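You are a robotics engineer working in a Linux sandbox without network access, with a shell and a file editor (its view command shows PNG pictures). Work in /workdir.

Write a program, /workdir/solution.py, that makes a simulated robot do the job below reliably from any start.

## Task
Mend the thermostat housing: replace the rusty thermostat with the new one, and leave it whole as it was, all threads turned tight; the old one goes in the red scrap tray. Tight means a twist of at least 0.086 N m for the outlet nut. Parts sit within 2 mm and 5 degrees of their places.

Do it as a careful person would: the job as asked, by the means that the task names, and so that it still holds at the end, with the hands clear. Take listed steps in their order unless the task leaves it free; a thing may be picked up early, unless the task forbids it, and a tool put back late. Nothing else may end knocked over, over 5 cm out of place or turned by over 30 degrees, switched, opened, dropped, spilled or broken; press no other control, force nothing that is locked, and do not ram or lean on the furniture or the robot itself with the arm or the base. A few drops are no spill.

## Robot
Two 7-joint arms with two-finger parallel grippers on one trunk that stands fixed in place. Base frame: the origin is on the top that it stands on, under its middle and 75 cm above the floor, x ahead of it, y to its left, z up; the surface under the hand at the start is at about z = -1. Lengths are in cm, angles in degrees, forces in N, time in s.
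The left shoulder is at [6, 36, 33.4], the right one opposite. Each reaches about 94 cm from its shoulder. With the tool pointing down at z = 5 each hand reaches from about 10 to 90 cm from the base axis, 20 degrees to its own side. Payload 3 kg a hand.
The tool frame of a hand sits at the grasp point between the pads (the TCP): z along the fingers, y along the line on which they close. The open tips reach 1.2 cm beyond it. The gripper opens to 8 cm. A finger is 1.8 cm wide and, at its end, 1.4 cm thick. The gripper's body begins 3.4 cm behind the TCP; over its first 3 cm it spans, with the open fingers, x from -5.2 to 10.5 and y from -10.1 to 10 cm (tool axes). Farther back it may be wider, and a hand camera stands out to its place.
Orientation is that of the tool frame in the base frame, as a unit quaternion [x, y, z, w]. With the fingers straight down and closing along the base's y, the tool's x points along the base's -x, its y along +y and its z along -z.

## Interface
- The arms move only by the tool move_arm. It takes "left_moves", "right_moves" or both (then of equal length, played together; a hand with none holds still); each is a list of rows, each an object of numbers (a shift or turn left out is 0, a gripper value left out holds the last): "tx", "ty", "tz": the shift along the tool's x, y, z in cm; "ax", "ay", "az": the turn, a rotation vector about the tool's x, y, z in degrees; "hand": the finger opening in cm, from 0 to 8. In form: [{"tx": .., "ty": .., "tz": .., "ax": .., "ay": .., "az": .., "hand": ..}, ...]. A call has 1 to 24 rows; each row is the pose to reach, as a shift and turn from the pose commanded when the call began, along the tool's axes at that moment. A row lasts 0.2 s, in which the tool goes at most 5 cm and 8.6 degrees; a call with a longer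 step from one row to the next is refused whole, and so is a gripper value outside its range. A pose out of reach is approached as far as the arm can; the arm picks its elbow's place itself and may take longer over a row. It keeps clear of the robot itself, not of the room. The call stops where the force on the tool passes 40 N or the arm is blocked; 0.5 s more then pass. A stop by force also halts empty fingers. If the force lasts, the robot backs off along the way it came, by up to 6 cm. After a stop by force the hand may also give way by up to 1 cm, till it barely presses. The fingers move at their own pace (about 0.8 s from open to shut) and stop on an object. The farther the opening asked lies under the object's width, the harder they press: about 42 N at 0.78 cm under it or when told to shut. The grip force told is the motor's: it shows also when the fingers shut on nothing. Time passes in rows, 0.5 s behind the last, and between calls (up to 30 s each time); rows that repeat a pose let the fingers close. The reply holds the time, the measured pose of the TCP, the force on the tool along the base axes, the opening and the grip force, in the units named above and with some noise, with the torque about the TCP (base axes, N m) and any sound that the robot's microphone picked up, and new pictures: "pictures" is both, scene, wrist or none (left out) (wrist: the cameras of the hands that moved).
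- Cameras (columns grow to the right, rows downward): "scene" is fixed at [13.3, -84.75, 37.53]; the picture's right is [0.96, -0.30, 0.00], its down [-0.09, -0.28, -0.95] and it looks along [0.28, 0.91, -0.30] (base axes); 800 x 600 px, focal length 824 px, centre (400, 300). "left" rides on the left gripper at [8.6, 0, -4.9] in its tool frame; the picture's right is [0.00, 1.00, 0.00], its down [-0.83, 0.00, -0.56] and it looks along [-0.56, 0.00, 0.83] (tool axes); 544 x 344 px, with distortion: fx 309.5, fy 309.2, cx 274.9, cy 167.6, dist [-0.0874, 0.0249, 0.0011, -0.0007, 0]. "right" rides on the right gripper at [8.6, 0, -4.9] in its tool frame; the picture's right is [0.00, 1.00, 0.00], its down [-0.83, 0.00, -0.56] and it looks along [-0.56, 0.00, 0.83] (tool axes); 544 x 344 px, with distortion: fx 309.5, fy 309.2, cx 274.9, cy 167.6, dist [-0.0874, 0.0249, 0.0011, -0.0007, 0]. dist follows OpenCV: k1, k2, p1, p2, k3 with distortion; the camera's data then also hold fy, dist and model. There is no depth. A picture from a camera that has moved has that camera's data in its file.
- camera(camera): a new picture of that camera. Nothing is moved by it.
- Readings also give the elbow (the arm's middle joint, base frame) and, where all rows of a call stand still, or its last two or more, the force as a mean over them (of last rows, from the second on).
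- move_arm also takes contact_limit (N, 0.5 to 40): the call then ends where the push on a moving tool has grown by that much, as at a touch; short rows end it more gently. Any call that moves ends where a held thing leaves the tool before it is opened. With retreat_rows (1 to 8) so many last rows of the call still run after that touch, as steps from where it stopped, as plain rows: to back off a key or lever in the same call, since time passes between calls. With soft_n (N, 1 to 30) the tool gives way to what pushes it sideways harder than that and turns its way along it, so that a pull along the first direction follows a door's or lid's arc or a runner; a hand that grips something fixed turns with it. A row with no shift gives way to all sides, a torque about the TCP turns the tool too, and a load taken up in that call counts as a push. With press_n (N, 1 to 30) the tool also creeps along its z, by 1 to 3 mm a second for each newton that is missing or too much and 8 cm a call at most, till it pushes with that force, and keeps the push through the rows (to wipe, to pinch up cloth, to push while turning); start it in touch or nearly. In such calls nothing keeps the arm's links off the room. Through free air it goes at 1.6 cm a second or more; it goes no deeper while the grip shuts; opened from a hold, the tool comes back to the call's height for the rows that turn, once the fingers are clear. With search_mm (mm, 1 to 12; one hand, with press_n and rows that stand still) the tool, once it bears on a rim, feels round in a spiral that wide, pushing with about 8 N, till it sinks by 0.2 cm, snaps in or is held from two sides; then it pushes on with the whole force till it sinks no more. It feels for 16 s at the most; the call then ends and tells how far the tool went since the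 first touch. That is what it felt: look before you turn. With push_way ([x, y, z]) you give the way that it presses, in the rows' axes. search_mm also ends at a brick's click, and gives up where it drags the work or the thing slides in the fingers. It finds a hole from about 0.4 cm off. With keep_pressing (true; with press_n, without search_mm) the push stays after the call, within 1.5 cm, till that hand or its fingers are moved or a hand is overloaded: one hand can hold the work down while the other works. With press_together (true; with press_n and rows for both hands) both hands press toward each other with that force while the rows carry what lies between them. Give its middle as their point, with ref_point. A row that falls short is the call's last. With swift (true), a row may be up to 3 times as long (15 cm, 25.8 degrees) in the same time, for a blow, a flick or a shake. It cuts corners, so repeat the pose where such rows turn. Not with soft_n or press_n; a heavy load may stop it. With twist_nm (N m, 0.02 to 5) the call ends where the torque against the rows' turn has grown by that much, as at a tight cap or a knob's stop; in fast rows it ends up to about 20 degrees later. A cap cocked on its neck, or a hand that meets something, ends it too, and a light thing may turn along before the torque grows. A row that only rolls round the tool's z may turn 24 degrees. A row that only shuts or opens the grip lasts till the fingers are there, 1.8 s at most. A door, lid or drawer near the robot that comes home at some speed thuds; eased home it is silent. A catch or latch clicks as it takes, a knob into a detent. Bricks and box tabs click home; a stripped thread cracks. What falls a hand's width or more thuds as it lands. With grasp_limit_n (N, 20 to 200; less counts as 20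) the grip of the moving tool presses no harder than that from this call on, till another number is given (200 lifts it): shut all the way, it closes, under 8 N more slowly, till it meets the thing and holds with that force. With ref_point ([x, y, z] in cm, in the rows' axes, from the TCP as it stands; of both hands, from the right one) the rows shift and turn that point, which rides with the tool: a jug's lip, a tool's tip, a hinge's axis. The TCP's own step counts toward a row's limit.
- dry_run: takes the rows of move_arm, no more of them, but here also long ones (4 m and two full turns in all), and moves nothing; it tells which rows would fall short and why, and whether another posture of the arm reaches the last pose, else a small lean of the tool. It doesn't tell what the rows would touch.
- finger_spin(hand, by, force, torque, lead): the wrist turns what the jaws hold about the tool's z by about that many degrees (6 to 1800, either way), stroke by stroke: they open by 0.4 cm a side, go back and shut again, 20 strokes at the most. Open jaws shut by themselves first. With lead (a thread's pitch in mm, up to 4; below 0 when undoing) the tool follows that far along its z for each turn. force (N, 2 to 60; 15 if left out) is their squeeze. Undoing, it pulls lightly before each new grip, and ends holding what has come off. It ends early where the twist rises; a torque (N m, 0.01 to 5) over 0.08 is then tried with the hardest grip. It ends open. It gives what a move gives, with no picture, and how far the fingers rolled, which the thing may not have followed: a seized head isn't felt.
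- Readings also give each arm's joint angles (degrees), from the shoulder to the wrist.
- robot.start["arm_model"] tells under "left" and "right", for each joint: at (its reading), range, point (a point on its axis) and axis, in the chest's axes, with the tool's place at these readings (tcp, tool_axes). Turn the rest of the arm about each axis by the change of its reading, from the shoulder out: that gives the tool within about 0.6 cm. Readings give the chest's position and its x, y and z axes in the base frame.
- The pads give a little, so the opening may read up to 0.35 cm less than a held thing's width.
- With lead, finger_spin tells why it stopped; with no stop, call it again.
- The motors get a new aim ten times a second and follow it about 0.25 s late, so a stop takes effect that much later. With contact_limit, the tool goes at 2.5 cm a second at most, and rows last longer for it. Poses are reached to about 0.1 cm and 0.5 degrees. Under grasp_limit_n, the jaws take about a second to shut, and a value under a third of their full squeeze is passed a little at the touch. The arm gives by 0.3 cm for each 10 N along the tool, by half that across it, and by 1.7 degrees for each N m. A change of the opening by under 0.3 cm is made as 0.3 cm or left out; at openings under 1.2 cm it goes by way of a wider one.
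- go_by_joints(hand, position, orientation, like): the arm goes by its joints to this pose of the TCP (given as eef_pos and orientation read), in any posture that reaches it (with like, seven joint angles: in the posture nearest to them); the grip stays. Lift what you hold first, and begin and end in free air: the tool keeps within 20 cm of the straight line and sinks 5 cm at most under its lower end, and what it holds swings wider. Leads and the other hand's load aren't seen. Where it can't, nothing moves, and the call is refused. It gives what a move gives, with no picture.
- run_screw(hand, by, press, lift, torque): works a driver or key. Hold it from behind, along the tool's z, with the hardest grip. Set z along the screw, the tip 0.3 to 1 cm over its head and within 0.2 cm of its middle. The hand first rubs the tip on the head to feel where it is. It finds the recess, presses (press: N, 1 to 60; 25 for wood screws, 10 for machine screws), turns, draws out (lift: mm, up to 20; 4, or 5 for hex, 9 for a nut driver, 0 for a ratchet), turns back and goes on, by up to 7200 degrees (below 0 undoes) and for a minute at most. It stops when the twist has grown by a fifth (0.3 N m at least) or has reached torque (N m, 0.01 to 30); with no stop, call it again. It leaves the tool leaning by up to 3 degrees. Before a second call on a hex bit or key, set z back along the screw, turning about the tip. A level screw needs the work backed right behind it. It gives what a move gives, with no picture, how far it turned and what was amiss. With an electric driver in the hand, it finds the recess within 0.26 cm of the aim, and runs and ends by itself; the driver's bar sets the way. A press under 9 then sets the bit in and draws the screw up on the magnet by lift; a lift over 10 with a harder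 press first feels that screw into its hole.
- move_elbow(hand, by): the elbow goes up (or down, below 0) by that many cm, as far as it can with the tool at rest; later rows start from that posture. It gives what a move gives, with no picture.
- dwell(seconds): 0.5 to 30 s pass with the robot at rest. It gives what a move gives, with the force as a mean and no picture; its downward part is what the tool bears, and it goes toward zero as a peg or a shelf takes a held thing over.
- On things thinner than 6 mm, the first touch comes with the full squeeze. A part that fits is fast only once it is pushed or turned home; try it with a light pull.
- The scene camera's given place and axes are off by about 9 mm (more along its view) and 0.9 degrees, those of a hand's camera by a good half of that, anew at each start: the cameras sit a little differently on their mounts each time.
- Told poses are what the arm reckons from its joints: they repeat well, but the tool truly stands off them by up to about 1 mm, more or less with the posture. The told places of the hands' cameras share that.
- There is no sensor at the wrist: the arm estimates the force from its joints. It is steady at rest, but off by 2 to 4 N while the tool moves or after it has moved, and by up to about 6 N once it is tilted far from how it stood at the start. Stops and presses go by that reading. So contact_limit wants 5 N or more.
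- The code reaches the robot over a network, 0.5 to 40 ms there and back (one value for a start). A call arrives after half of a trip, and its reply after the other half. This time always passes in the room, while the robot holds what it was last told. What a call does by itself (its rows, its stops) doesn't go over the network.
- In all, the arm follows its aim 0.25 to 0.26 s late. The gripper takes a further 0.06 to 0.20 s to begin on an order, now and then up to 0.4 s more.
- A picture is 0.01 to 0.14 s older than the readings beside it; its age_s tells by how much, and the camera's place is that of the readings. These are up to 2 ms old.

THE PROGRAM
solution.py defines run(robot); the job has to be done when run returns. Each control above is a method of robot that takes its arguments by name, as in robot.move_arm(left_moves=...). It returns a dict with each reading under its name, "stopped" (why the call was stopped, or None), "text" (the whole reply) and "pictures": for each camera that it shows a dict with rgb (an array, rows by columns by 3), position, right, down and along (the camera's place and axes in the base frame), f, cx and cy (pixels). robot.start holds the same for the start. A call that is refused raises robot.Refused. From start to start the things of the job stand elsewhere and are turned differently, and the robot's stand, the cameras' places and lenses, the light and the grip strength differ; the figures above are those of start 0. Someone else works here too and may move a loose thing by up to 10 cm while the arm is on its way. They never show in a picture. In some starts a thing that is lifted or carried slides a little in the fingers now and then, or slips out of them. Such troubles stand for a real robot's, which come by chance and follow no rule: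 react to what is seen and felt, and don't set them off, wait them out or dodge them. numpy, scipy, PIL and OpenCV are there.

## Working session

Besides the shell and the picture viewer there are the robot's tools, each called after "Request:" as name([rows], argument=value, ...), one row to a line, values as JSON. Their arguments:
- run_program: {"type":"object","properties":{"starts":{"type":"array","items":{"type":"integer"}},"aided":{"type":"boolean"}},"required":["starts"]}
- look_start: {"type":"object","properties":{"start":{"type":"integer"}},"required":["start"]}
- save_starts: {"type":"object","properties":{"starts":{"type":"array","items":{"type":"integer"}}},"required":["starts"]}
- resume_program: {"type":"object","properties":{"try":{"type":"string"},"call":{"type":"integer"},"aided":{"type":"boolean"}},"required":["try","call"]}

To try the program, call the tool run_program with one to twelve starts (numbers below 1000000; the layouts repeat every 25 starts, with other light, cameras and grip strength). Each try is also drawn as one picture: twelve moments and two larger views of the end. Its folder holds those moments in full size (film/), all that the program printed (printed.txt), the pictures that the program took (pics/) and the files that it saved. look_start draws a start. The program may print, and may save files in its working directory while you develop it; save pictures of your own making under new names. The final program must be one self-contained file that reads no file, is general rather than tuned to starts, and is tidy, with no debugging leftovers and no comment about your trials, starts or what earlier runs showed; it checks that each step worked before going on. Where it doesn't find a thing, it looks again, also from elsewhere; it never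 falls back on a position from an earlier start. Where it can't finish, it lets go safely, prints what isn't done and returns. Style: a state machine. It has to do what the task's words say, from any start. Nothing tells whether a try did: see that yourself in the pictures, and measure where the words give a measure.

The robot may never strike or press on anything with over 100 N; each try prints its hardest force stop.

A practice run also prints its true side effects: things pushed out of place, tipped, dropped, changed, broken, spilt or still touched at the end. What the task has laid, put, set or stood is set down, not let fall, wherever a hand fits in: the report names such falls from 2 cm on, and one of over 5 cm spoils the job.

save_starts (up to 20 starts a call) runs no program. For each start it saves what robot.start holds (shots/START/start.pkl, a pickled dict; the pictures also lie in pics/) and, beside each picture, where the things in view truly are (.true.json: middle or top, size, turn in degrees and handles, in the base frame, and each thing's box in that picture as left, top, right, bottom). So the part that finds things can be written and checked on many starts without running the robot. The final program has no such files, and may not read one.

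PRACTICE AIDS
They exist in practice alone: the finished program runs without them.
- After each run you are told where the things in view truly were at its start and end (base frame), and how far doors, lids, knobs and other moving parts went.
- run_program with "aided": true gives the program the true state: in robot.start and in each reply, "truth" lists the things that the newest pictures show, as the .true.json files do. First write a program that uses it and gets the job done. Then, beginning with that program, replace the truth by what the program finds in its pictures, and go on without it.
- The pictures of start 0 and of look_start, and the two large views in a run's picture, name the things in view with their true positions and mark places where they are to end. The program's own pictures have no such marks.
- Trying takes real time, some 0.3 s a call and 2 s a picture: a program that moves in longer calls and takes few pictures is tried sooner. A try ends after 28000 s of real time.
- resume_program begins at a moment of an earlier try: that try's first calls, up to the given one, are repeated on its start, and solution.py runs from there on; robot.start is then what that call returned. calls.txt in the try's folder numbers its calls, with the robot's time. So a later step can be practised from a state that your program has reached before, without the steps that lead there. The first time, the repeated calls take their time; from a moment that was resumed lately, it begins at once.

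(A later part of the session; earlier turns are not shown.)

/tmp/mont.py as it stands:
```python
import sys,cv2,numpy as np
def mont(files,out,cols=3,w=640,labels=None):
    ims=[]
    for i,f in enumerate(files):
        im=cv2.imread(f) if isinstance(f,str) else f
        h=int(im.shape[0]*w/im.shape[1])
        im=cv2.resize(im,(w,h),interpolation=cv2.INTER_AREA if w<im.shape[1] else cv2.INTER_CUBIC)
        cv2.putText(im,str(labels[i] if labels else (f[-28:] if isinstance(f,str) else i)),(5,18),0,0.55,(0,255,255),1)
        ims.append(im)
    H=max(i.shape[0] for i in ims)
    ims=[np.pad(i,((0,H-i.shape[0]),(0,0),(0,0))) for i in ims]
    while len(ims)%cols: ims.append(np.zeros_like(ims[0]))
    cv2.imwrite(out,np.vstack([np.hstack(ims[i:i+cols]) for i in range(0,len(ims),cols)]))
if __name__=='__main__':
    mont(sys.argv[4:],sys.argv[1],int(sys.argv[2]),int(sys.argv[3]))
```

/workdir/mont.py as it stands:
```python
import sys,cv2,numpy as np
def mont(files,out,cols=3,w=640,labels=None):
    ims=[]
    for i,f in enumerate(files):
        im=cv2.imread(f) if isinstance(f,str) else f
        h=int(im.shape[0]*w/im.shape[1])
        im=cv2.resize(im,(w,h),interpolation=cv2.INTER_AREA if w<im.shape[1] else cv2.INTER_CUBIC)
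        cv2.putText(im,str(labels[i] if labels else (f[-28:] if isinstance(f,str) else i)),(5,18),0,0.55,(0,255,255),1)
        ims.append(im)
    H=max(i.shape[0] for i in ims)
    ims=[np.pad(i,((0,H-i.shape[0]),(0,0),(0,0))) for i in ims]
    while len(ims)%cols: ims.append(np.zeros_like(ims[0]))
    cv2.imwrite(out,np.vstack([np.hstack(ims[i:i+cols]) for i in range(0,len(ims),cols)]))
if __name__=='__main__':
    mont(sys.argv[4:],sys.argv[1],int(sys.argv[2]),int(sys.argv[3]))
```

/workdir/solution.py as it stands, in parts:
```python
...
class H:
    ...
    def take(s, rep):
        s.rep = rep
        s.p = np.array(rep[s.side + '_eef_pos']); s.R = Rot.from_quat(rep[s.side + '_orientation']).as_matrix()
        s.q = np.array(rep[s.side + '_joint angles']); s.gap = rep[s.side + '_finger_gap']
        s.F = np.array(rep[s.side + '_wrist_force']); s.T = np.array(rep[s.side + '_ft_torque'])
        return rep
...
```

```bash
cd /workdir && cat > dev/kin0.py <<'E'
import numpy as np
from scipy.spatial.transform import Rotation as Rot
DH = [(0, 33.4, 0), (0, 0, -90), (0, 31.6, 90), (8.25, 0, 90), (-8.25, 38.4, -90), (0, 0, 90), (8.8, 0, 90)]
SIGN = np.array([1, 1, 1, -1, 1, -1, 1.]); OFFS = np.array([0, 0, 0, 0, 0, 180, 0.])
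def frames(q, side):
    th = np.radians(np.asarray(q) * SIGN + OFFS)
    T = np.zeros(th.shape[:-1] + (4, 4)) + np.eye(4); T[..., :3, 3] = [6, -36, 0]
    if side == 'left': T[..., 1, :] *= -1
    out = [T]
    for i, (a, d, al) in enumerate(DH):
        c, s = np.cos(th[..., i]), np.sin(th[..., i]); ca, sa = np.cos(np.radians(al)), np.sin(np.radians(al))
        A = np.zeros_like(T)
        A[..., 0, 0], A[..., 0, 1], A[..., 0, 3] = c, -s, a
        A[..., 1, 0], A[..., 1, 1], A[..., 1, 2], A[..., 1, 3] = s * ca, c * ca, -sa, -sa * d
        A[..., 2, 0], A[..., 2, 1], A[..., 2, 2], A[..., 2, 3] = s * sa, c * sa, ca, ca * d
        A[..., 3, 3] = 1
        T = T @ A; out.append(T)
    return np.stack(out, -3)
# link, from, to, radius
CAPS = [(0, (-9, 0, 3), (0, 0, 5), 9.0), (0, (0, 0, 10), (0, 0, 20), 6.2),
        (1, (0, -1, -10), (0, -5, 0), 6.0), (1, (0, -7, 0), (0, 7, 0), 6.0),
        (2, (0, 0, 5), (0, -10, 1), 6.0), (2, (0, -12, 0), (0, -22, 0), 6.0),
        (3, (1, 0, -7), (8.25, 4, 0), 5.6), (4, (0, 0, -5.5), (0, 0, 5.5), 5.5), (4, (0, 0, 4), (-8.25, 8, 0), 5.6),
        (5, (0, 0, -28), (0, 0, -21), 5.6), (5, (0, 3, -18), (0, 5, -16), 4.5), (5, (0, 8, -13), (0, 9, -5), 3.2), (5, (0, 8, 0), (0, 0, 0), 4.8),
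        (6, (4, 0, 0), (8.8, 0, 0), 4.8), (6, (8.8, 4, 0), (8.8, -6, 0), 4.6),
        (7, (-3, 0, 8.2), (-6, 0, 8.2), 3.0),
        (7, (0, -7.5, 11.3), (0, 7.5, 11.3), 3.0), (7, (0, -7.7, 15), (0, 7.7, 15), 2.4), (7, (-8.6, 0, 15.6), (-8.6, 0, 15.6), 2.0)]
BODY = [((0, 0, 2), (0, 0, 5), 5.0), ((-8, 0, 9.5), (3.5, 0, 9.5), 2.7), ((0, 0, 11), (-14, 0, 80), 1.7)]
E
cat > /tmp/ov.py <<'E'
import sys,pickle,cv2,numpy as np
sys.path.insert(0,'/workdir/dev');sys.path.insert(0,'/workdir')
from kin0 import *
from mont import mont
np.set_printoptions(precision=3,suppress=True)
ims=[]
for s in (1,4,17,24,11,2):
    st=pickle.load(open(f'/workdir/shots/{s}/start.pkl','rb')); p=st['pictures']['scene']
    im=np.ascontiguousarray(p['rgb'][...,::-1])
    def ball(c,r,col):
        d=c-p['position']; z=d@p['along']
        if z>5: cv2.circle(im,(int(p['cx']+p['f']*(d@p['right'])/z),int(p['cy']+p['f']*(d@p['down'])/z)),int(p['f']*r/z),col,1)
    for side in ('left','right'):
        F=frames(st['arm_model'][side]['at'],side)
        if s==1: print(F[7]@[0,0,20.7,1],st[side+'_eef_pos'],F[7][:3,:3])
        for l,a,b,r in CAPS:
            for t in (0,.5,1): ball((F[l]@[*(np.array(a)*(1-t)+np.array(b)*t),1])[:3],r,(0,200,0))
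    for a,b,r in BODY:
        for t in np.linspace(0,1,12 if r<2 else 3): ball(np.array(a)*(1-t)+np.array(b)*t,r,(0,255,255))
    ims.append(im)
mont(ims,'/workdir/view/a.png',3,640)
E
python3 /tmp/ov.py
```

```text
[48.493  1.581 32.27   1.   ] [48.48, 1.58, 32.25] [[ 1.  0. -0.]
 [-0.  1.  0.]
 [-0.  0. -1.]]
[ 57.327 -36.004  24.095   1.   ] [57.32, -36.01, 24.11] [[ 1.     0.     0.001]
 [ 0.    -1.    -0.   ]
 [ 0.001  0.    -1.   ]]
```

View /workdir/view/a.png

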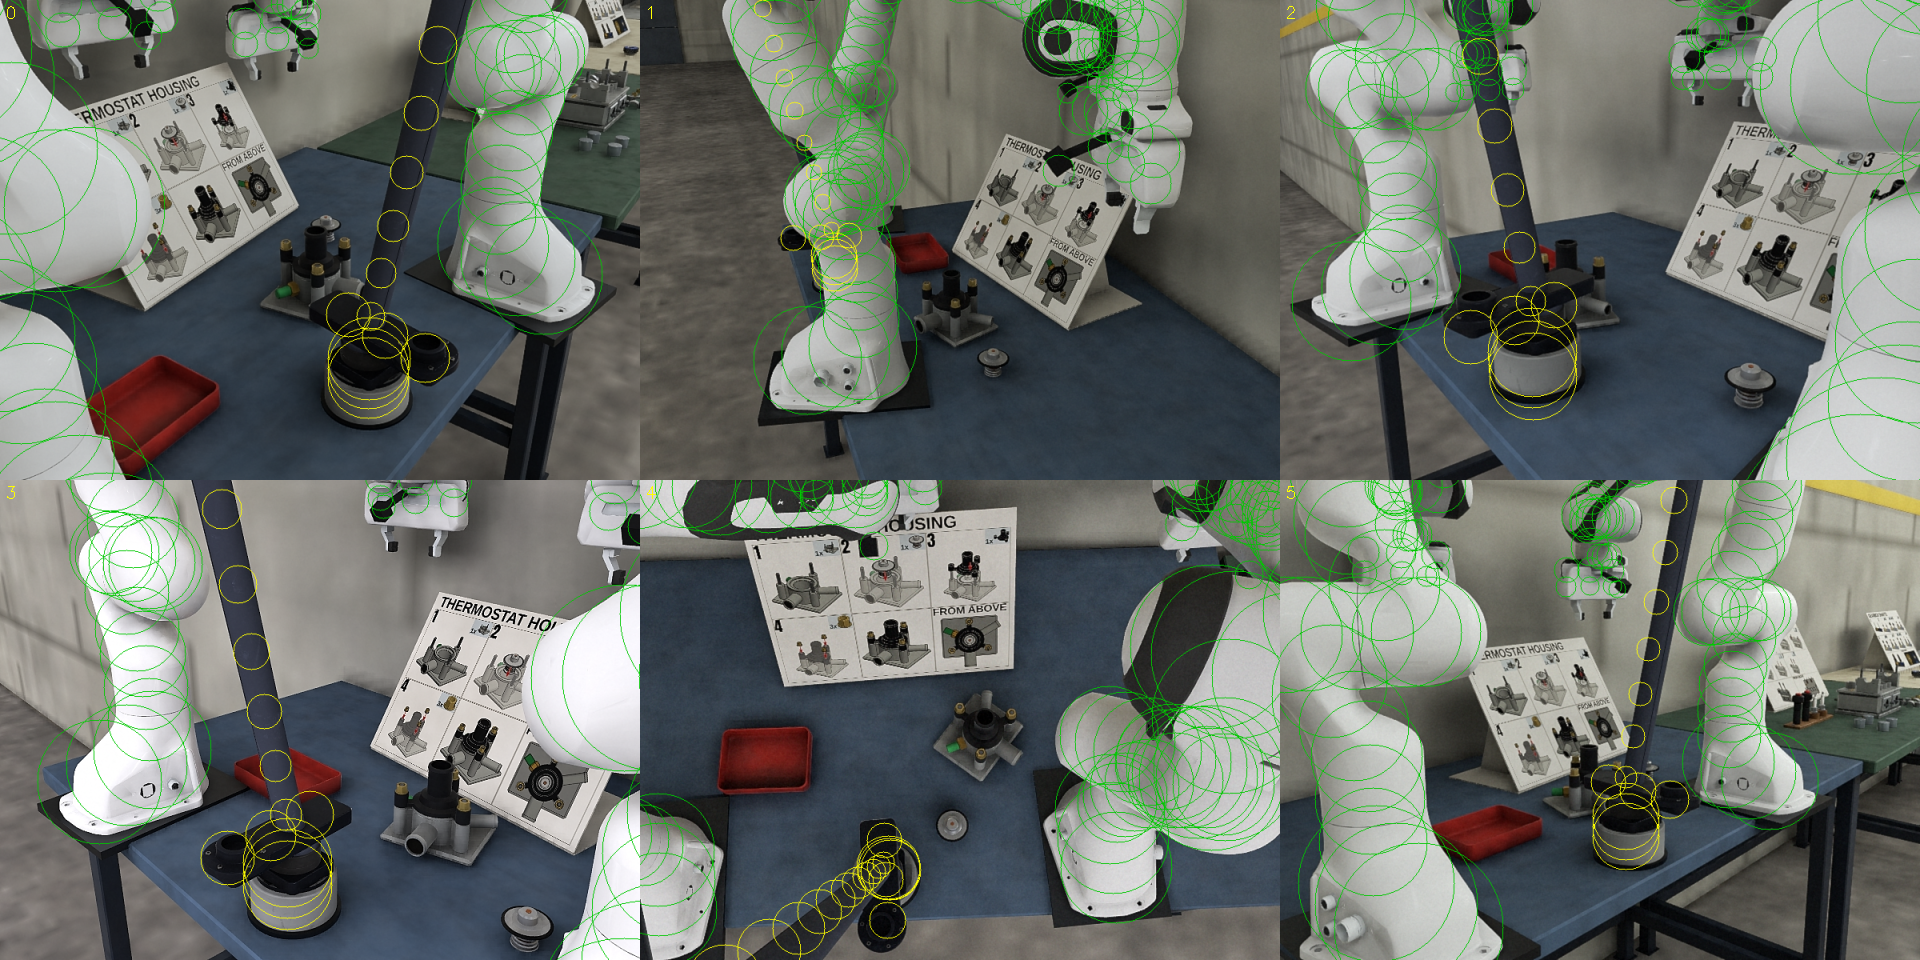

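```bash
mkdir -p /workdir/src && cd /workdir && cat > src/a_head.py <<'E'
"""Replace the rusty thermostat of a thermostat housing.

Lengths are in cm and angles in degrees. A tool pose is (x, y, z, yaw, tilt): the fingers point down at tilt 0,
the hand camera looks along the yaw, and the tilt is about the line on which the fingers close.
"""
import cv2
import numpy as np
from scipy import ndimage
from scipy.spatial.transform import Rotation
E
cat > src/b_kin.py <<'E'


# ---------------------------------------------------------------- the robot's shape

SIDES = {'left': 1.0, 'right': -1.0}
SHOULDER = (6.0, 36.0)
LINKS = [(0, 33.4, 0), (0, 0, -90), (0, 31.6, 90), (8.25, 0, 90), (-8.25, 38.4, -90), (0, 0, 90), (8.8, 20.7, 90)]
JOINT_SIGN = np.array([1, 1, 1, -1, 1, -1, 1.0])
JOINT_ZERO = np.array([0, 0, 0, 0, 0, 180, 180.0])
JOINT_LOW = np.array([-164, -99, -164, 6, -164, -33, -209.0])
JOINT_HIGH = np.array([164, 99, 164, 174, 164, 179, 119.0])
# Capsules as (link, one end, other end, radius); link 7 is the tool frame.
ARM_CAPSULES = [
    (0, (-10, 0, 0), (-2, 0, 1), 9.5), (0, (0, 0, 6), (0, 0, 20), 6.8),
    (1, (0, -1, -10), (0, -5, 0), 6.0), (1, (0, -7, 0), (0, 7, 0), 6.0),
    (2, (0, 0, 5), (0, -10, 1), 6.0), (2, (0, -12, 0), (0, -22, 0), 6.0),
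    (3, (1, 0, -7), (8.25, 4, 0), 5.6), (4, (0, 0, -5.5), (0, 0, 5.5), 5.5), (4, (0, 0, 4), (-8.25, 8, 0), 5.6),
    (5, (0, 0, -28), (0, 0, -21), 5.6), (5, (0, 3, -18), (0, 5, -16), 4.5), (5, (0, 8, -13), (0, 9, -5), 3.2),
    (5, (0, 8, 0), (0, 0, 0), 4.8), (6, (4, 0, 0), (8.8, 0, 0), 4.8), (6, (8.8, 4, 0), (8.8, -6, 0), 4.6),
    (7, (3, 0, -12.5), (6, 0, -12.5), 3.0), (7, (0, -7.7, -9.2), (0, 7.7, -9.2), 3.0),
    (7, (0, -8, -5.6), (0, 8, -5.6), 2.3), (7, (8.7, 0, -5.3), (8.7, 0, -5.3), 2.0)]
MAST_CAPSULES = [((0, 0, 1), (0, 0, 5), 5.0), ((-8, 0, 10), (4.3, 0, 10), 2.8), ((0, 0, 11), (-14, 0, 80), 1.8)]


def heading(angle):
    """The level unit vector(s) at this angle from the base's x."""
    angle = np.radians(angle)
    return np.stack([np.cos(angle), np.sin(angle)], -1)


def bearing(vector):
    return np.degrees(np.arctan2(vector[..., 1], vector[..., 0]))


def wrap(angle, period=360.0):
    return (angle + period / 2) % period - period / 2


def turn_z(angle):
    c, s = heading(angle)
    return np.array([[c, -s, 0], [s, c, 0], [0, 0, 1.0]])


def tool_axes(pose):
    """Rotation matrices of tool poses."""
    pose = np.asarray(pose, float)
    yaw, tilt = np.radians(pose[..., 3]), np.radians(pose[..., 4])
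    c, s, ct, st = np.cos(yaw), np.sin(yaw), np.cos(tilt), np.sin(tilt)
    return np.stack([np.stack([-c * ct, -s * ct, st], -1), np.stack([-s, c, 0 * c], -1),
                     np.stack([-c * st, -s * st, -ct], -1)], -1)


def link_frames(joints, side):
    """Frames of the links 0 to 7 for any batch of joint angles. The left arm is the right one's mirror image."""
    angles = np.radians(np.asarray(joints) * JOINT_SIGN + JOINT_ZERO)
    frame = np.zeros(angles.shape[:-1] + (4, 4)) + np.diag([1, -SIDES[side], 1, 1])
    frame[..., :2, 3] = SHOULDER[0], SIDES[side] * SHOULDER[1]
    frames = [frame]
    for i, (a, d, twist) in enumerate(LINKS):
        c, s = np.cos(angles[..., i]), np.sin(angles[..., i])
        ct, st = heading(twist)
        step = np.zeros_like(frame)
        step[..., :3, 0] = np.stack([c, s * ct, s * st], -1)
        step[..., :3, 1] = np.stack([-s, c * ct, c * st], -1)
        step[..., :3, 2] = 0, -st, ct
        step[..., :, 3] = a, -st * d, ct * d, 1
        frame = frame @ step
        frames.append(frame)
    frames[-1] = frames[-1] * [1, -SIDES[side], 1, 1]
    return np.stack(frames, -3)


def roll_out(joints, paths, side):
    """Joint angles along each of a batch of tool paths, and how far the tool falls short on them."""
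    joints = np.tile(np.asarray(joints, float), (len(paths), 1))
    wanted = tool_axes(paths)
    track, short = [], []
    for k in range(paths.shape[1]):
        for attempt in range(3):
            frames = link_frames(joints, side)
            tool = frames[:, 7]
            turn = 0.5 * np.cross(tool[:, :3, :3], wanted[:, k], axis=1).sum(2)
            error = np.concatenate([(paths[:, k, :3] - tool[:, :3, 3]) / 30, turn], 1)
            if attempt == 2:
                break
            axes = frames[:, 1:, :3, 2] * (-SIDES[side] * JOINT_SIGN)[:, None]
            levers = np.cross(axes, tool[:, None, :3, 3] - frames[:, 1:, :3, 3]) / 30
            columns = np.concatenate([levers, axes], 2)
            gram = columns.transpose(0, 2, 1) @ columns + 1e-3 * np.eye(6)
            step = np.degrees(columns @ np.linalg.solve(gram, error[..., None]))[..., 0]
            joints = np.clip(joints + np.clip(step, -25, 25), JOINT_LOW, JOINT_HIGH)
        track.append(joints)
        short.append(30 * np.linalg.norm(error, axis=1))
    return np.stack(track, 1), np.stack(short, 1)


def capsule_balls(capsules):
    """Rows of (link, x, y, z, radius) that fill the capsules."""
    balls = []
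    for link, a, b, radius in capsules:
        count = 1 + int(np.ceil(np.linalg.norm(np.subtract(a, b)) / (1.3 * radius)))
        balls += [(link, *point, radius) for point in np.linspace(a, b, count)]
    return np.array(balls)


ARM_BALLS = capsule_balls([c for c in ARM_CAPSULES if c[0] >= 3])


def ball_centres(frames, balls=ARM_BALLS):
    own = frames[..., balls[:, 0].astype(int), :3, :]
    return np.einsum('...nij,nj->...ni', own[..., :3], balls[:, 1:4]) + own[..., 3]


def placed_capsules(joints, side, last_link=7):
    frames = link_frames(joints, side)
    return [(frames[link, :3] @ (*a, 1), frames[link, :3] @ (*b, 1), radius)
            for link, a, b, radius in ARM_CAPSULES if link <= last_link]


def capsule_distance(points, capsules):
    """Distance from each point to the nearest of the capsules."""
    nearest = np.full(points.shape[:-1], np.inf)
    for a, b, radius in capsules:
        along, offset = np.subtract(b, a), points - a
        share = np.clip(offset @ along / (along @ along + 1e-9), 0, 1)
        offset = offset - share[..., None] * along
        nearest = np.minimum(nearest, np.sqrt(np.einsum('...i,...i', offset, offset)) - radius)
    return nearest


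def self_clearance(track, side, other_joints):
    """How far an arm stays from the mast, the other arm and its own column."""
    other = 'left' if side == 'right' else 'right'
    frames = link_frames(track, side)
    centres = ball_centres(frames)
    gaps = capsule_distance(centres, MAST_CAPSULES + placed_capsules(other_joints, other)) - ARM_BALLS[:, 4]
    outer = ARM_BALLS[:, 0] >= 6
    own = capsule_distance(centres[..., outer, :], placed_capsules(np.zeros(7), side, 0))
    shoulder = frames[..., 1, :3, :]
    local = np.einsum('...ij,...ni->...nj', shoulder[..., :3], centres[..., outer, :] - shoulder[..., None, :, 3])
    own = np.minimum(own, capsule_distance(local, [c[1:] for c in ARM_CAPSULES if c[0] == 1]))
    return np.minimum(gaps.min(-1), (own - ARM_BALLS[outer, 4]).min(-1)), centres
E
cat > /tmp/feas.py <<'E'
import json,time,sys
exec(open('/workdir/src/a_head.py').read()+open('/workdir/src/b_kin.py').read())
np.set_printoptions(precision=1,suppress=True,linewidth=200)
def lin(ws,n): return np.concatenate([np.linspace(a,b,k+1)[1:] for a,b,k in zip(ws[:-1],ws[1:],n)])
q,s=roll_out([51.2,-20.3,-22.8,135.9,-8.6,63.3,33.6],lin(np.array([[45.69,16.17,34.94,0,0],[21.3,-6.2,32,-72,0]]),[10])[None],'left'); print(q[0,-1],s.max(),'obs 77.5 -16.4  -7.3 138.1  -2.3  58.   -0.2')
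L=json.load(open('/workdir/dev/layouts.json'))
park=np.array([float(sys.argv[1]),5,0,105,0,70,0])
print(link_frames(park,'right')[7])
for k,l in L.items():
    out=''
    for name,p,z in (('neck',l['c'],9.5),('new',l['new'],3.5),('tray',l['tray'] and l['tray'][:2],4)):
        if not p: continue
        out+=f' | {name} {p}'
        for side,sg in SIDES.items():
            hub=np.array([26,0,20,-sg*60,0.])
            q0=roll_out([60,0,0,145,0,35,0],np.tile(hub,(1,5,1)),side)[0][0,-1]
            c=np.array([[*p,z,-sg*y,t] for y in range(-50,270,15) for t in (0,15,-15,30,-30,42,-42)],float)
            paths=np.array([lin([hub,[26,0,20,*g[3:]],g+[0,0,4,0,0],g],[12,8,1]) for g in c])
            q,short=roll_out(q0,paths,side)
            cl,_=self_clearance(q[:,11:],side,park)
            lim=np.minimum(q-JOINT_LOW,JOINT_HIGH-q).min((1,2))
            m=np.minimum(cl.min(1),lim/2)-10*(short.max(1)>0.3)
            sc=np.minimum(m,4)-abs(c[:,4])/20
            b=sc.argmax()
            out+=f' {side[0]} {m[b]:.1f}@{c[b,3]:.0f}/{c[b,4]:.0f}'
    print(k,out)
E
time python3 /tmp/feas.py -80
```

```text
[ 78.7 -16.3  -8.3 138.1  -2.7  58.1   0.2] 0.0004328710926173891 obs 77.5 -16.4  -7.3 138.1  -2.3  58.   -0.2
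[[ -0.2   1.   -0.   16.2]
 [  1.    0.2   0.  -93.8]
 [  0.   -0.   -1.   38.1]
 [  0.    0.    0.    1. ]]
0  | neck [21.3, -6.3] l 4.2@35/0 r 4.6@-20/15 | new [22.6, -26.7] l 4.1@-85/-15 r 4.5@10/42 | tray [17.3, 9.8] l 3.5@-40/15 r 4.8@-20/0
1  | neck [20.5, -11.4] l 8.6@20/0 r 3.7@55/15 | new [33.2, -25.9] l 5.7@35/0 r 4.0@-5/15 | tray [15.0, 21.2] l 3.3@-55/42 r 4.0@-5/15
2  | neck [19.9, -11.3] l 8.1@20/0 r 3.5@250/-15 | new [22.9, -30.5] l 4.7@50/42 r 3.7@190/-42 | tray [19.8, 11.5] l 3.4@-55/15 r 7.2@-20/0
3  | neck [11.8, 16.5] l 4.4@-40/42 r 4.1@55/0 | new [16.4, -3.9] l 4.3@35/15 r 3.7@25/0 | tray [25.7, 36.3] l 4.5@20/42 r 5.3@-35/42
4  | neck [22.1, -21.2] l 5.2@20/0 r 4.3@-5/42 | new [27.1, -37.0] l 4.0@5/30 r 5.6@-20/42 | tray [17.6, 10.2] l 3.5@-55/15 r 5.1@-20/0
5  | neck [18.8, 12.2] l 5.0@-10/30 r 7.4@-20/0 | new [10.3, -10.1] l 4.1@-10/15 r 4.4@-5/42 | tray [29.1, 39.6] l 3.8@-190/-30 r 4.9@-20/30
6  | neck [7.5, -13.8] l 4.6@-10/15 r 3.3@85/30 | new [26.5, -10.4] l 4.8@35/0 r 4.8@-50/15 | tray [11.4, 13.3] l 4.2@-10/42 r 4.3@-5/15
57  | neck [18.0, 17.1] l 3.4@-235/-30 r 7.1@-20/0 | new [2.8, 17.6] l 1.7@-55/42 r 2.4@55/15 | tray [4.4, -14.3] l 2.9@-25/15 r 1.8@85/30
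8  | neck [21.1, -2.3] l 5.8@35/0 r 6.1@-35/0 | new [11.7, -22.4] l 4.2@-100/-15 r 1.1@250/-42 | tray [19.6, 18.7] l 4.2@5/42 r 6.5@-20/0
9  | neck [22.6, -11.1] l 10.3@20/0 r 4.4@25/15 | new [9.5, -22.5] l 5.0@-130/-15 r 0.4@70/42 | tray [24.7, 16.0] l 4.5@20/30 r 10.5@-20/0
10  | neck [10.3, 17.8] l 4.2@-70/42 r 3.6@55/0 | new [15.1, -2.2] l 4.0@-145/-15 r 4.7@145/0 | tray [22.1, 38.9] l 2.4@5/42 r 3.7@-5/42
11  | neck [22.3, -17.9] l 8.0@20/0 r 4.7@25/30 | new [7.0, -11.3] l 4.8@-25/30 r 2.4@175/-42 | tray [21.3, 19.6] l 3.6@-235/-30 r 6.4@-20/0
37  | neck [8.7, 17.2] l 4.3@-70/42 r 4.7@-35/15 | new [11.5, -7.4] l 4.6@-190/-15 r 4.7@175/-30 | tray [24.6, 41.8] l 4.4@5/42 r 4.8@-20/42
13  | neck [18.5, 17.9] l 4.7@-10/42 r 6.9@-20/0 | new [0.6, 16.2] l 1.1@-70/30 r 1.7@40/15 | tray [10.4, -11.9] l 4.8@-10/15 r 4.1@10/42
38  | neck [11.5, -17.5] l 4.3@-55/0 r 4.4@55/42 | new [29.4, -15.9] l 5.4@35/0 r 4.0@-35/15 | tray [19.6, 12.3] l 4.6@5/30 r 7.3@-20/0
14  | neck [16.2, -17.3] l 5.9@20/0 r 5.0@25/42 | new [32.4, -11.2] l 8.3@35/0 r 5.4@-50/0 | tray [23.3, 26.6] l 4.3@5/42 r 4.6@-50/15
15  | neck [9.8, -19.4] l 4.0@-70/0 r 2.7@265/-42 | new [24.4, -46.2] l -0.2@50/42 r 4.2@-5/42 | tray [21.1, 7.2] l 4.3@50/15 r 7.6@-20/0
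16  | neck [18.7, -11.6] l 7.2@20/0 r 5.3@10/30 | new [18.9, -29.1] l 2.8@-115/-15 r 1.0@25/42 | tray [20.5, 8.0] l 4.1@20/15 r 7.1@-20/0
17  | neck [16.2, 11.1] l 4.3@-10/30 r 4.9@-20/0 | new [11.5, -20.8] l 3.5@-85/0 r 2.3@70/42 | tray [25.6, 29.3] l 4.8@20/42 r 4.6@85/-15
18  | neck [10.8, -16.9] l 3.6@-55/0 r 4.6@55/42 | new [20.4, 6.1] l 4.9@50/15 r 7.0@-20/0 | tray [13.8, 19.0] l 4.4@-55/42 r 4.6@70/0
19  | neck [16.7, 14.3] l 4.5@-40/30 r 6.6@-20/0 | new [20.6, -4.9] l 6.6@20/0 r 4.2@10/0 | tray [27.3, 36.6] l 4.0@35/42 r 4.1@-5/30
20  | neck [20.8, -4.6] l 4.6@35/0 r 4.1@-35/0 | new [21.8, -21.1] l 5.4@20/0 r 5.0@-5/42 | tray [20.6, 20.0] l 4.4@5/42 r 5.7@-20/0
21  | neck [22.4, -8.3] l 4.2@35/0 r 4.7@-5/15 | new [3.1, -16.3] l 3.1@-40/15 r 1.4@85/30 | tray [19.8, 18.9] l 4.3@5/42 r 6.4@-20/0
22  | neck [20.4, -18.9] l 6.6@20/0 r 3.4@235/-30 | new [22.0, -38.8] l 3.6@5/42 r 2.4@-5/42
23  | neck [16.1, 10.0] l 5.0@-10/30 r 4.5@-20/0 | new [-1.4, 19.8] l 1.2@-70/42 r 1.0@40/15 | tray [3.3, -13.8] l 3.6@-25/30 r 0.6@70/30
24  | neck [23.9, -3.3] l 7.2@35/0 r 6.4@-35/0 | new [13.0, -22.4] l 4.1@-85/-15 r 1.6@250/-42
real	0m12.928s
user	0m12.714s
sys	0m0.113s
```

```bash
cd /workdir && cat > src/c_arm.py <<'E'


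# ---------------------------------------------------------------- driving one arm

class Trouble(Exception):
    """A step did not work."""


def raised(pose, by):
    return np.add(pose, (0, 0, by, 0, 0))


def turned(pose, by):
    return np.add(pose, (0, 0, 0, by, 0))


def subdivide(path, step, turn):
    """The poses after the first one along a path, no more than step and turn apart."""
    poses = []
    for a, b in zip(path[:-1], path[1:]):
        change = np.subtract(b, a)
        count = max(np.linalg.norm(change[:3]) / step, np.linalg.norm(change[3:]) / turn)
        poses += list(np.linspace(a, b, 1 + max(1, int(np.ceil(count - 1e-6))))[1:])
    return poses


class Arm:
    """One arm: its newest readings and the pose it was last told to take."""

    def __init__(self, robot, side):
        self.robot, self.side, self.sign = robot, side, SIDES[side]
        self.read(robot.start)
        self.adopt()

    def read(self, reply):
        self.reply = reply
        self.position = np.array(reply[self.side + '_eef_pos'])
        self.axes = Rotation.from_quat(reply[self.side + '_orientation']).as_matrix()
        self.joints = np.array(reply[self.side + '_joint angles'])
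        self.gap = reply[self.side + '_finger_gap']
        self.force = np.array(reply[self.side + '_wrist_force'])
        self.twist = reply[self.side + '_ft_torque'][2]
        return reply['stopped']

    def measured(self):
        yaw = bearing(self.axes[:, 1]) - 90
        return np.array([*self.position, yaw, np.degrees(np.arctan2(self.axes[2, 0], -self.axes[2, 2]))])

    def adopt(self):
        """Go on from where the tool stands."""
        self.aim = self.position, self.axes
        self.pose = self.measured()

    def rows(self, poses):
        position, axes = self.aim
        rows, before = [], np.zeros(3)
        for pose in poses:
            turn = Rotation.from_matrix(axes.T @ tool_axes(pose)).as_rotvec(degrees=True)
            long_way = turn * (1 - 360 / max(np.linalg.norm(turn), 1e-9))
            before = min(turn, long_way, key=lambda option: np.linalg.norm(option - before))
            values = [*(axes.T @ (pose[:3] - position)), *before]
            rows.append(dict(zip(('tx', 'ty', 'tz', 'ax', 'ay', 'az'), (round(float(v), 4) for v in values))))
        return rows

    def play(self, poses, openings=None, **options):
        """Go through the poses, a row each. Returns why the arm stopped, or None."""
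        for first in range(0, len(poses), 24):
            part = np.array(poses[first:first + 24])
            rows = self.rows(part)
            for row, opening in zip(rows, (openings or [])[first:]):
                row['hand'] = float(opening)
            stopped = self.read(self.robot.move_arm(**{self.side + '_moves': rows}, **options))
            if not stopped and np.linalg.norm(self.position - part[-1, :3]) > 1.5:
                stopped = 'fell short'
            if stopped:
                self.adopt()
                return stopped
            self.pose = part[-1]
            self.aim = self.pose[:3], tool_axes(self.pose)
        return None

    def move(self, *path, opening=None, step=4.0, turn=7.5):
        """Go along a path through free air."""
        poses = subdivide([self.pose, *path], step, turn)
        stopped = self.play(poses, None if opening is None else [opening] * len(poses))
        if stopped:
            raise Trouble(f'the {self.side} arm stopped: {stopped}')

    def settle(self, pose, **options):
        """Go to a pose in free air and take out what the tool misses it by."""
        self.move(pose, **options)
        for _ in range(2):
            miss = Rotation.from_matrix(self.axes.T @ tool_axes(pose)).magnitude()
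            if np.linalg.norm(self.position - pose[:3]) < 0.07 and np.degrees(miss) < 0.5:
                break
            self.aim = self.position, self.axes
            self.move(pose)

    def feel(self, pose, limit=7.0, step=0.25):
        """Creep toward a pose. Returns whether something was met on the way."""
        return bool(self.play(subdivide([self.pose, pose], step, 5.0), contact_limit=limit))

    def jaws(self, opening, limit=200):
        self.play([self.pose], [opening], grasp_limit_n=limit)
        return self.gap

    def reaches(self, path):
        try:
            reply = self.robot.dry_run(**{self.side + '_moves': self.rows(path)})
        except self.robot.Refused:
            return False
        return 'fall short' not in reply['text']

    def take_posture(self, joints):
        """Go to these joint angles through free air. Returns whether that worked."""
        tool = link_frames(joints, self.side)[7]
        try:
            stopped = self.read(self.robot.go_by_joints(
                hand=self.side, position=tool[:3, 3].tolist(), like=[float(angle) for angle in joints],
                orientation=Rotation.from_matrix(tool[:3, :3]).as_quat().tolist()))
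        except self.robot.Refused:
            return False
        self.adopt()
        return not stopped
E
cat > dev/aid.py <<'E'

import pickle, time
np.set_printoptions(precision=2, suppress=True, linewidth=200)
SHOTS = []
def snap(arm, tag=''):
    rep = arm.robot.camera(camera=arm.side)
    SHOTS.append(dict(tag=tag, side=arm.side, pic=rep['pictures'][arm.side], pos=arm.position, axes=arm.axes, gap=arm.gap, truth=rep.get('truth')))
    pickle.dump(SHOTS, open('shots.pkl', 'wb'))
    return rep
def show(arm, tag=''):
    skip = ('clock', 'left', 'right', 'chest')
    ex = ' | '.join(l for l in arm.reply['text'].split('\n') if not l.startswith(skip))
    print(tag, 't', arm.reply['clock'], arm.measured(), 'gap', arm.gap, arm.reply[arm.side + '_grasp_force'], 'F', arm.force, arm.twist, ex)
def true(rep, name):
    return [np.array([*t.get('centre', t.get('top')), t['yaw'], t.get('tilt', 0)]) for t in rep['truth'] if t['name'] == name]
def strokes(arm, n, way):
    lead = 0.125 / 6
    while n > 0:
        m = min(3, n); n -= m
        poses, op = [], []
        p = arm.pose
        for j in range(m):
            for i in (0, 1, 2, 3): poses.append(p + [0, 0, way * lead * i / 3, way * 20 * i, 0]); op.append(1.1)
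            p = raised(p, way * lead)
            for i in (3, 2, 1, 0): poses.append(turned(p, way * 20 * i)); op.append(1.85)
        if arm.play(poses, op): show(arm, 'STOP')
def orbit(arm, p, z, yaws, tag, back=0):
    for y in yaws:
        arm.move([*(np.array(p[:2]) - back * heading(y)), z, y, 0]); snap(arm, tag)
E
cat > dev/e7.py <<'E'
def run(robot):
    L, R = Arm(robot, 'left'), Arm(robot, 'right')
    for a in (L, R): a.move([*a.pose[:2], 40, *a.pose[3:]])
    print(R.take_posture([-80, 5, 0, 105, 0, 70, 0])); show(R)
    print(L.take_posture([60, -22, 0, 135, 0, 67, 0])); show(L)
    nuts = true(robot.start, 'outlet nut'); c = np.mean(nuts, 0)[:2]; z0 = -1.0
    new = true(robot.start, 'new thermostat')[0]
    L.move([*c, 16, -60, 0])
    orbit(L, c, 12.5, (-20, -80, -140, -200, -255), 'whole')
    spots = [(31, -17), (31, 3), (27, -20)]
    for n, y0, spot in zip(nuts, (-176, -56, -116), spots):
        L.move([*L.pose[:2], 13, *L.pose[3:]], [*n[:2], 13, y0 - 30, 0], opening=2.1)
        n = min(true(L.reply, 'outlet nut'), key=lambda t: np.linalg.norm(t[:2] - n[:2]))
        L.settle(np.array([*n[:2], 9.2, y0 - 30, 0])); snap(L, 'overnut')
        L.feel([*n[:2], 7.75, y0 - 30, 0]); show(L, 'at nut'); snap(L, 'atnut')
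        strokes(L, 30, 1)
        for k in range(10):
            L.jaws(0); p = L.pose
            L.play([raised(p, 0.1), raised(p, 0.2), raised(p, 0.3), raised(p, 0.3)]); show(L, 'pull %d' % (30 + 2 * k))
            t = min(true(L.reply, 'outlet nut'), key=lambda t: np.linalg.norm(t[:2] - n[:2])); hs = true(L.reply, 'thermostat housing')[0]
            print('   ', t, hs); snap(L, 'pull')
            if hs[4] == 0 and hs[2] < 3.25 and t[2] > 7.6: break
            L.move(p, step=0.15); L.jaws(1.85); strokes(L, 2, 1)
        L.move(raised(L.pose, 1.5), step=0.5); snap(L, 'heldnut')
        L.move([*L.pose[:2], 12.5, *L.pose[3:]], [*spot, 12.5, -45 if spot[1] < 0 else -135, 0])
        L.move([*spot, z0 + 2.3, *L.pose[3:]]); snap(L, 'heldnut')
        print(L.feel([*spot, z0 + 1.0, *L.pose[3:]], step=0.1)); show(L, 'down')
        L.jaws(3.0); snap(L, 'tablenut'); L.move(raised(L.pose, 3)); snap(L, 'tablenut')
        print(true(L.reply, 'outlet nut'))
    L.move([*L.pose[:2], 13, *L.pose[3:]], opening=8)
    orbit(L, c, 12.5, (-20, -80, -140, -200), 'nonuts')
    L.move([*c, 12.5, -116, 0], opening=5)
    L.feel([*c, 9.0, -116, 0], step=0.5); snap(L, 'atoutlet'); L.jaws(0); show(L, 'outlet')
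    L.move(raised(L.pose, 4.0), step=0.5); show(L, 'lifted'); snap(L, 'heldoutlet')
    print(true(L.reply, 'water outlet'), true(L.reply, 'thermostat housing'))
    L.move([33, -30, 13.0, -90, 0]); L.move([33, -30, 4.6, -90, 0]); snap(L, 'heldoutlet')
    print(L.feel([33, -30, 3.2, -90, 0], step=0.1)); show(L, 'down'); L.jaws(6)
    L.move(raised(L.pose, 4), opening=8); snap(L, 'tableoutlet')
    orbit(L, (33, -30), 8, (-40, -130), 'tableoutlet')
    L.move(raised(L.pose, 4))
    orbit(L, new, 6, (-130, -70, -10), 'new')
    L.move(raised(L.pose, 6))
    orbit(L, c, 10, (-20, -80, -140, -200), 'open')
    L.move([*c, 10, -116, 0], opening=3.6)
    print(L.feel([*c, 5.9, -116, 0], step=0.4)); snap(L, 'atold'); L.jaws(0); show(L, 'old')
    L.move(raised(L.pose, 7.0), step=0.7); show(L, 'lifted'); snap(L, 'heldold')
    print(true(L.reply, 'rusty thermostat'), true(L.reply, 'thermostat housing'))
    L.move([18.5, 8, 13, -100, 0]); L.move([18.5, 8, 5, -100, 0]); snap(L, 'heldold')
    print(L.feel([18.5, 8, 3.3, -100, 0], step=0.1)); show(L, 'down'); L.jaws(5)
    L.move(raised(L.pose, 4)); snap(L, 'tray'); L.move(raised(L.pose, 5), opening=8); snap(L, 'tray')
    orbit(L, c, 10, (-20, -80, -140, -200), 'empty')
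E
cat src/a_head.py src/b_kin.py src/c_arm.py dev/aid.py dev/e7.py > solution.py
```

```text
(no output)
```

Request:
run_program(starts=[0], aided=true)

```text
start 0: the program crashed; ended at 466 s after 210 calls; force stops 0; side effects: none; picture: runs/011_start0/film.png
truly, at the start (base frame, cm): thermostat housing middle [20.7, -6.7, 3.2], turned -86.0 degrees; new thermostat middle [22.6, -26.7, 1.1], turned 70.0 degrees; water outlet middle [22.5, -6.2, 7.2], turned -86.0 degrees; outlet nut middle [26.3, -5.9, 6.8], turned -86.0 degrees; outlet nut middle [18.5, -2.1, 6.8], turned -86.0 degrees; outlet nut middle [19.1, -10.7, 6.8], turned -86.0 degrees; scrap top [17.3, 9.8, -0.6], turned -78.0 degrees; leaflet middle [49.9, -9.6, 12.3], turned -67.0 degrees
truly, at the end (base frame, cm): thermostat housing middle [20.8, -6.6, 3.2], turned -84.0 degrees; new thermostat middle [22.6, -26.7, 1.1], turned 70.0 degrees; water outlet middle [34.1, -29.2, 2.0], turned -58.0 degrees; outlet nut middle [30.9, -17.0, -0.4], turned 165.0 degrees; outlet nut middle [31.1, 3.0, -0.4], turned -46.0 degrees; outlet nut middle [27.1, -20.0, -0.4], turned 104.0 degrees; rusty thermostat middle [21.4, -6.2, 3.3], turned -84.0 degrees; scrap top [17.3, 9.8, -0.6], turned -78.0 degrees; leaflet middle [50.1, -9.9, 12.3], turned -67.0 degrees; red scrap tray middle [17.3, 9.8, 0.5], turned -78.0 degrees
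] 0.07 
pull 30 t 378.1 [  19.62  -10.77    8.43 -146.17    0.3 ] gap 1.24 42.1 F [ 1.  -0.4 -5.7] -0.06 
    [  19.7  -10.8    7.5 -117.     0. ] [ 21.2  -6.8   3.2 -84.    0. ]
pull 32 t 387.3 [  19.66  -10.87    8.49 -146.03    0.11] gap 1.24 42.1 F [ 0.2  0.6 -4.5] 0.03 
    [ 19.8 -10.9   7.5   4.    0. ] [ 21.2  -6.8   3.2 -84.    0. ]
pull 34 t 396.8 [  19.62  -10.78    8.51 -146.03    0.19] gap 1.24 43.0 F [-0.3 -1.4 -5.5] -0.02 
    [ 19.7 -10.8   7.5 125.    0. ] [ 21.1  -6.8   3.2 -84.    0. ]
pull 36 t 406.9 [  19.65  -10.83    8.62 -146.17    0.55] gap 1.24 42.3 F [-0.2 -0.4 -4.2] 0.02 
    [  19.7  -10.9    7.6 -117.     0. ] [ 21.2  -6.8   3.2 -84.    0. ]
pull 38 t 416.8 [  19.63  -10.78    8.8  -146.28    0.14] gap 1.24 41.5 F [0.8 0.6 1. ] 0.01 
    [ 19.7 -10.8   7.8   3.    0. ] [ 21.1  -6.8   3.2 -84.    0. ]
True
down t 425.6 [ 27.08 -19.99   0.54 -45.28   0.03] gap 1.24 42.3 F [-0.2 -0.1  3. ] 0.08 stopped in row 12 (left hand): the force on the tool changed by as much as was asked; the commanded pose now lies on the row's line, as far along as the tool got
[array([ 30.9, -17. ,  -0.4, 165. ,   0. ]), array([ 31.1,   3. ,  -0.4, -46. ,   0. ]), array([ 27.1, -20. ,  -0.4, 104. ,   0. ])]
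outlet t 442.9 [  21.24   -6.21    8.96 -115.73   -0.1 ] gap 3.26 41.8 F [0.5 0.5 2.6] -0.01 
lifted t 445.0 [  21.19   -6.18   12.97 -115.83   -0.1 ] gap 3.26 42.4 F [-0.5 -0.3  0.4] -0.02 
[array([ 22.5,  -6. ,  11.2, -84. ,   0. ])] [array([ 20.8,  -6.6,   3.2, -84. ,   0. ])]
True
down t 451.9 [ 33.02 -30.02   3.73 -89.84  -0.24] gap 3.26 42.0 F [ 0.3 -0.7  2.3] 0.03 stopped in row 14 (left hand): the force on the tool changed by as much as was asked; the commanded pose now lies on the row's line, as far along as the tool got
Traceback (most recent call last):
  File "solution.py", line 347, in run
    orbit(L, c, 10, (-20, -80, -140, -200), 'open')
    ~~~~~^^^^^^^^^^^^^^^^^^^^^^^^^^^^^^^^^^^^^^^^^^
  File "solution.py", line 304, in orbit
    arm.move([*(np.array(p[:2]) - back * heading(y)), z, y, 0]); snap(arm, tag)
    ~~~~~~~~^^^^^^^^^^^^^^^^^^^^^^^^^^^^^^^^^^^^^^^^^^^^^^^^^^^
  File "solution.py", line 238, in move
    raise Trouble(f'the {self.side} arm stopped: {stopped}')
<run_path>.Trouble: the left arm stopped: fell short
```

```bash
cd /workdir; head -22 runs/011*/printed.txt | cut -c1-220
```

```text
True
 t 6.2 [ 16.28 -93.74  38.07 -80.18   0.16] gap 8.0 0.1 F [1.2 0.7 0.4] 0.01 
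True
 t 7.8 [ 27.58  -1.4   37.65 -60.1   -0.08] gap 8.0 0.1 F [ 0.5 -0.6  1.2] 0.0 
at nut t 25.2 [  26.3    -5.87    7.71 -205.88    0.05] gap 2.16 0.1 F [-1.1 -1.1  2.2] 0.14 
pull 30 t 106.0 [  26.25   -5.86    8.4  -206.24    0.28] gap 1.24 41.7 F [-1.3 -0.5 -6.1] 0.02 
    [  26.5   -6.     7.5 -117.     1. ] [ 20.9  -6.8   3.2 -86.    1. ]
pull 32 t 115.5 [  26.25   -5.84    8.45 -206.01    0.28] gap 1.24 42.1 F [-0.2 -1.4 -5.2] 0.06 
    [26.5 -6.   7.5  4.   1. ] [ 21.   -6.8   3.2 -86.    1. ]
pull 34 t 125.4 [  26.23   -5.83    8.49 -206.01    0.4 ] gap 1.24 42.6 F [-0.8  0.1 -5.8] -0.09 
    [ 26.5  -6.    7.6 124.    1. ] [ 21.   -6.9   3.2 -85.    1. ]
pull 36 t 135.5 [  26.24   -5.88    8.55 -206.24    0.09] gap 1.24 42.3 F [-1.6 -0.6 -4.7] -0.01 
    [  26.5   -6.     7.6 -117.     1. ] [ 21.   -6.9   3.2 -85.    1. ]
pull 38 t 145.1 [  26.27   -5.9     8.8  -206.13    0.33] gap 1.24 42.4 F [0.3 1.1 1.4] 0.11 
    [26.5 -6.   7.9  4.   0. ] [ 21.   -6.9   3.2 -85.    0. ]
True
down t 155.4 [ 31.02 -17.1    0.49 -44.92  -0.08] gap 1.24 42.0 F [0.6 0.3 1.9] 0.02 stopped in row 12 (left hand): the force on the tool changed by as much as was asked; the commanded pose now lies on the row's line, as
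[array([ 30.9, -17. ,  -0.4, 165. ,   0. ]), array([ 18.8,  -2.3,   6.8, -85. ,   0. ]), array([ 19.5, -10.9,   6.8, -85. ,   0. ])]
at nut t 162.9 [ 18.84  -2.27   7.72 -86.11   0.25] gap 2.12 0.2 F [ 0.  -0.9  1.7] 0.12 
pull 30 t 243.3 [ 18.81  -2.26   8.41 -86.19   0.24] gap 1.24 42.1 F [ 1.3 -1.5 -6.4] 0.07 
    [  18.9   -2.2    7.5 -115.     0. ] [ 21.1  -6.8   3.2 -85.    0. ]
pull 32 t 253.4 [ 18.82  -2.33   8.43 -86.11   0.32] gap 1.24 41.6 F [-1.1  0.7 -5.1] 0.09 
```

```bash
cd /workdir; python3 - <<'E'
import pickle,numpy as np
from mont import mont
S=pickle.load(open('runs/011_start0/shots.pkl','rb'))
print([(i,s['tag']) for i,s in enumerate(S)])
idx=[12,13,14,15,38,40,42,43,44,45,47,48,49,50,len(S)-1]
mont([np.ascontiguousarray(S[i]['pic']['rgb'][...,::-1]) for i in idx],'view/a.png',3,600,[f"{i} {S[i]['tag']}" for i in idx])
E
tail -5 runs/011*/calls.txt
```

```text
[(0, 'whole'), (1, 'whole'), (2, 'whole'), (3, 'whole'), (4, 'whole'), (5, 'overnut'), (6, 'atnut'), (7, 'pull'), (8, 'pull'), (9, 'pull'), (10, 'pull'), (11, 'pull'), (12, 'heldnut'), (13, 'heldnut'), (14, 'tablenut'), (15, 'tablenut'), (16, 'overnut'), (17, 'atnut'), (18, 'pull'), (19, 'pull'), (20, 'pull'), (21, 'pull'), (22, 'pull'), (23, 'heldnut'), (24, 'heldnut'), (25, 'tablenut'), (26, 'tablenut'), (27, 'overnut'), (28, 'atnut'), (29, 'pull'), (30, 'pull'), (31, 'pull'), (32, 'pull'), (33, 'pull'), (34, 'heldnut'), (35, 'heldnut'), (36, 'tablenut'), (37, 'tablenut'), (38, 'nonuts'), (39, 'nonuts'), (40, 'nonuts'), (41, 'nonuts'), (42, 'atoutlet'), (43, 'heldoutlet'), (44, 'heldoutlet'), (45, 'tableoutlet'), (46, 'tableoutlet'), (47, 'tableoutlet'), (48, 'new'), (49, 'new'), (50, 'new')]
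206 463.0 s camera
207 463.8 s move_arm
208 463.8 s camera
209 464.7 s move_arm
210 466.4 s move_arm
```

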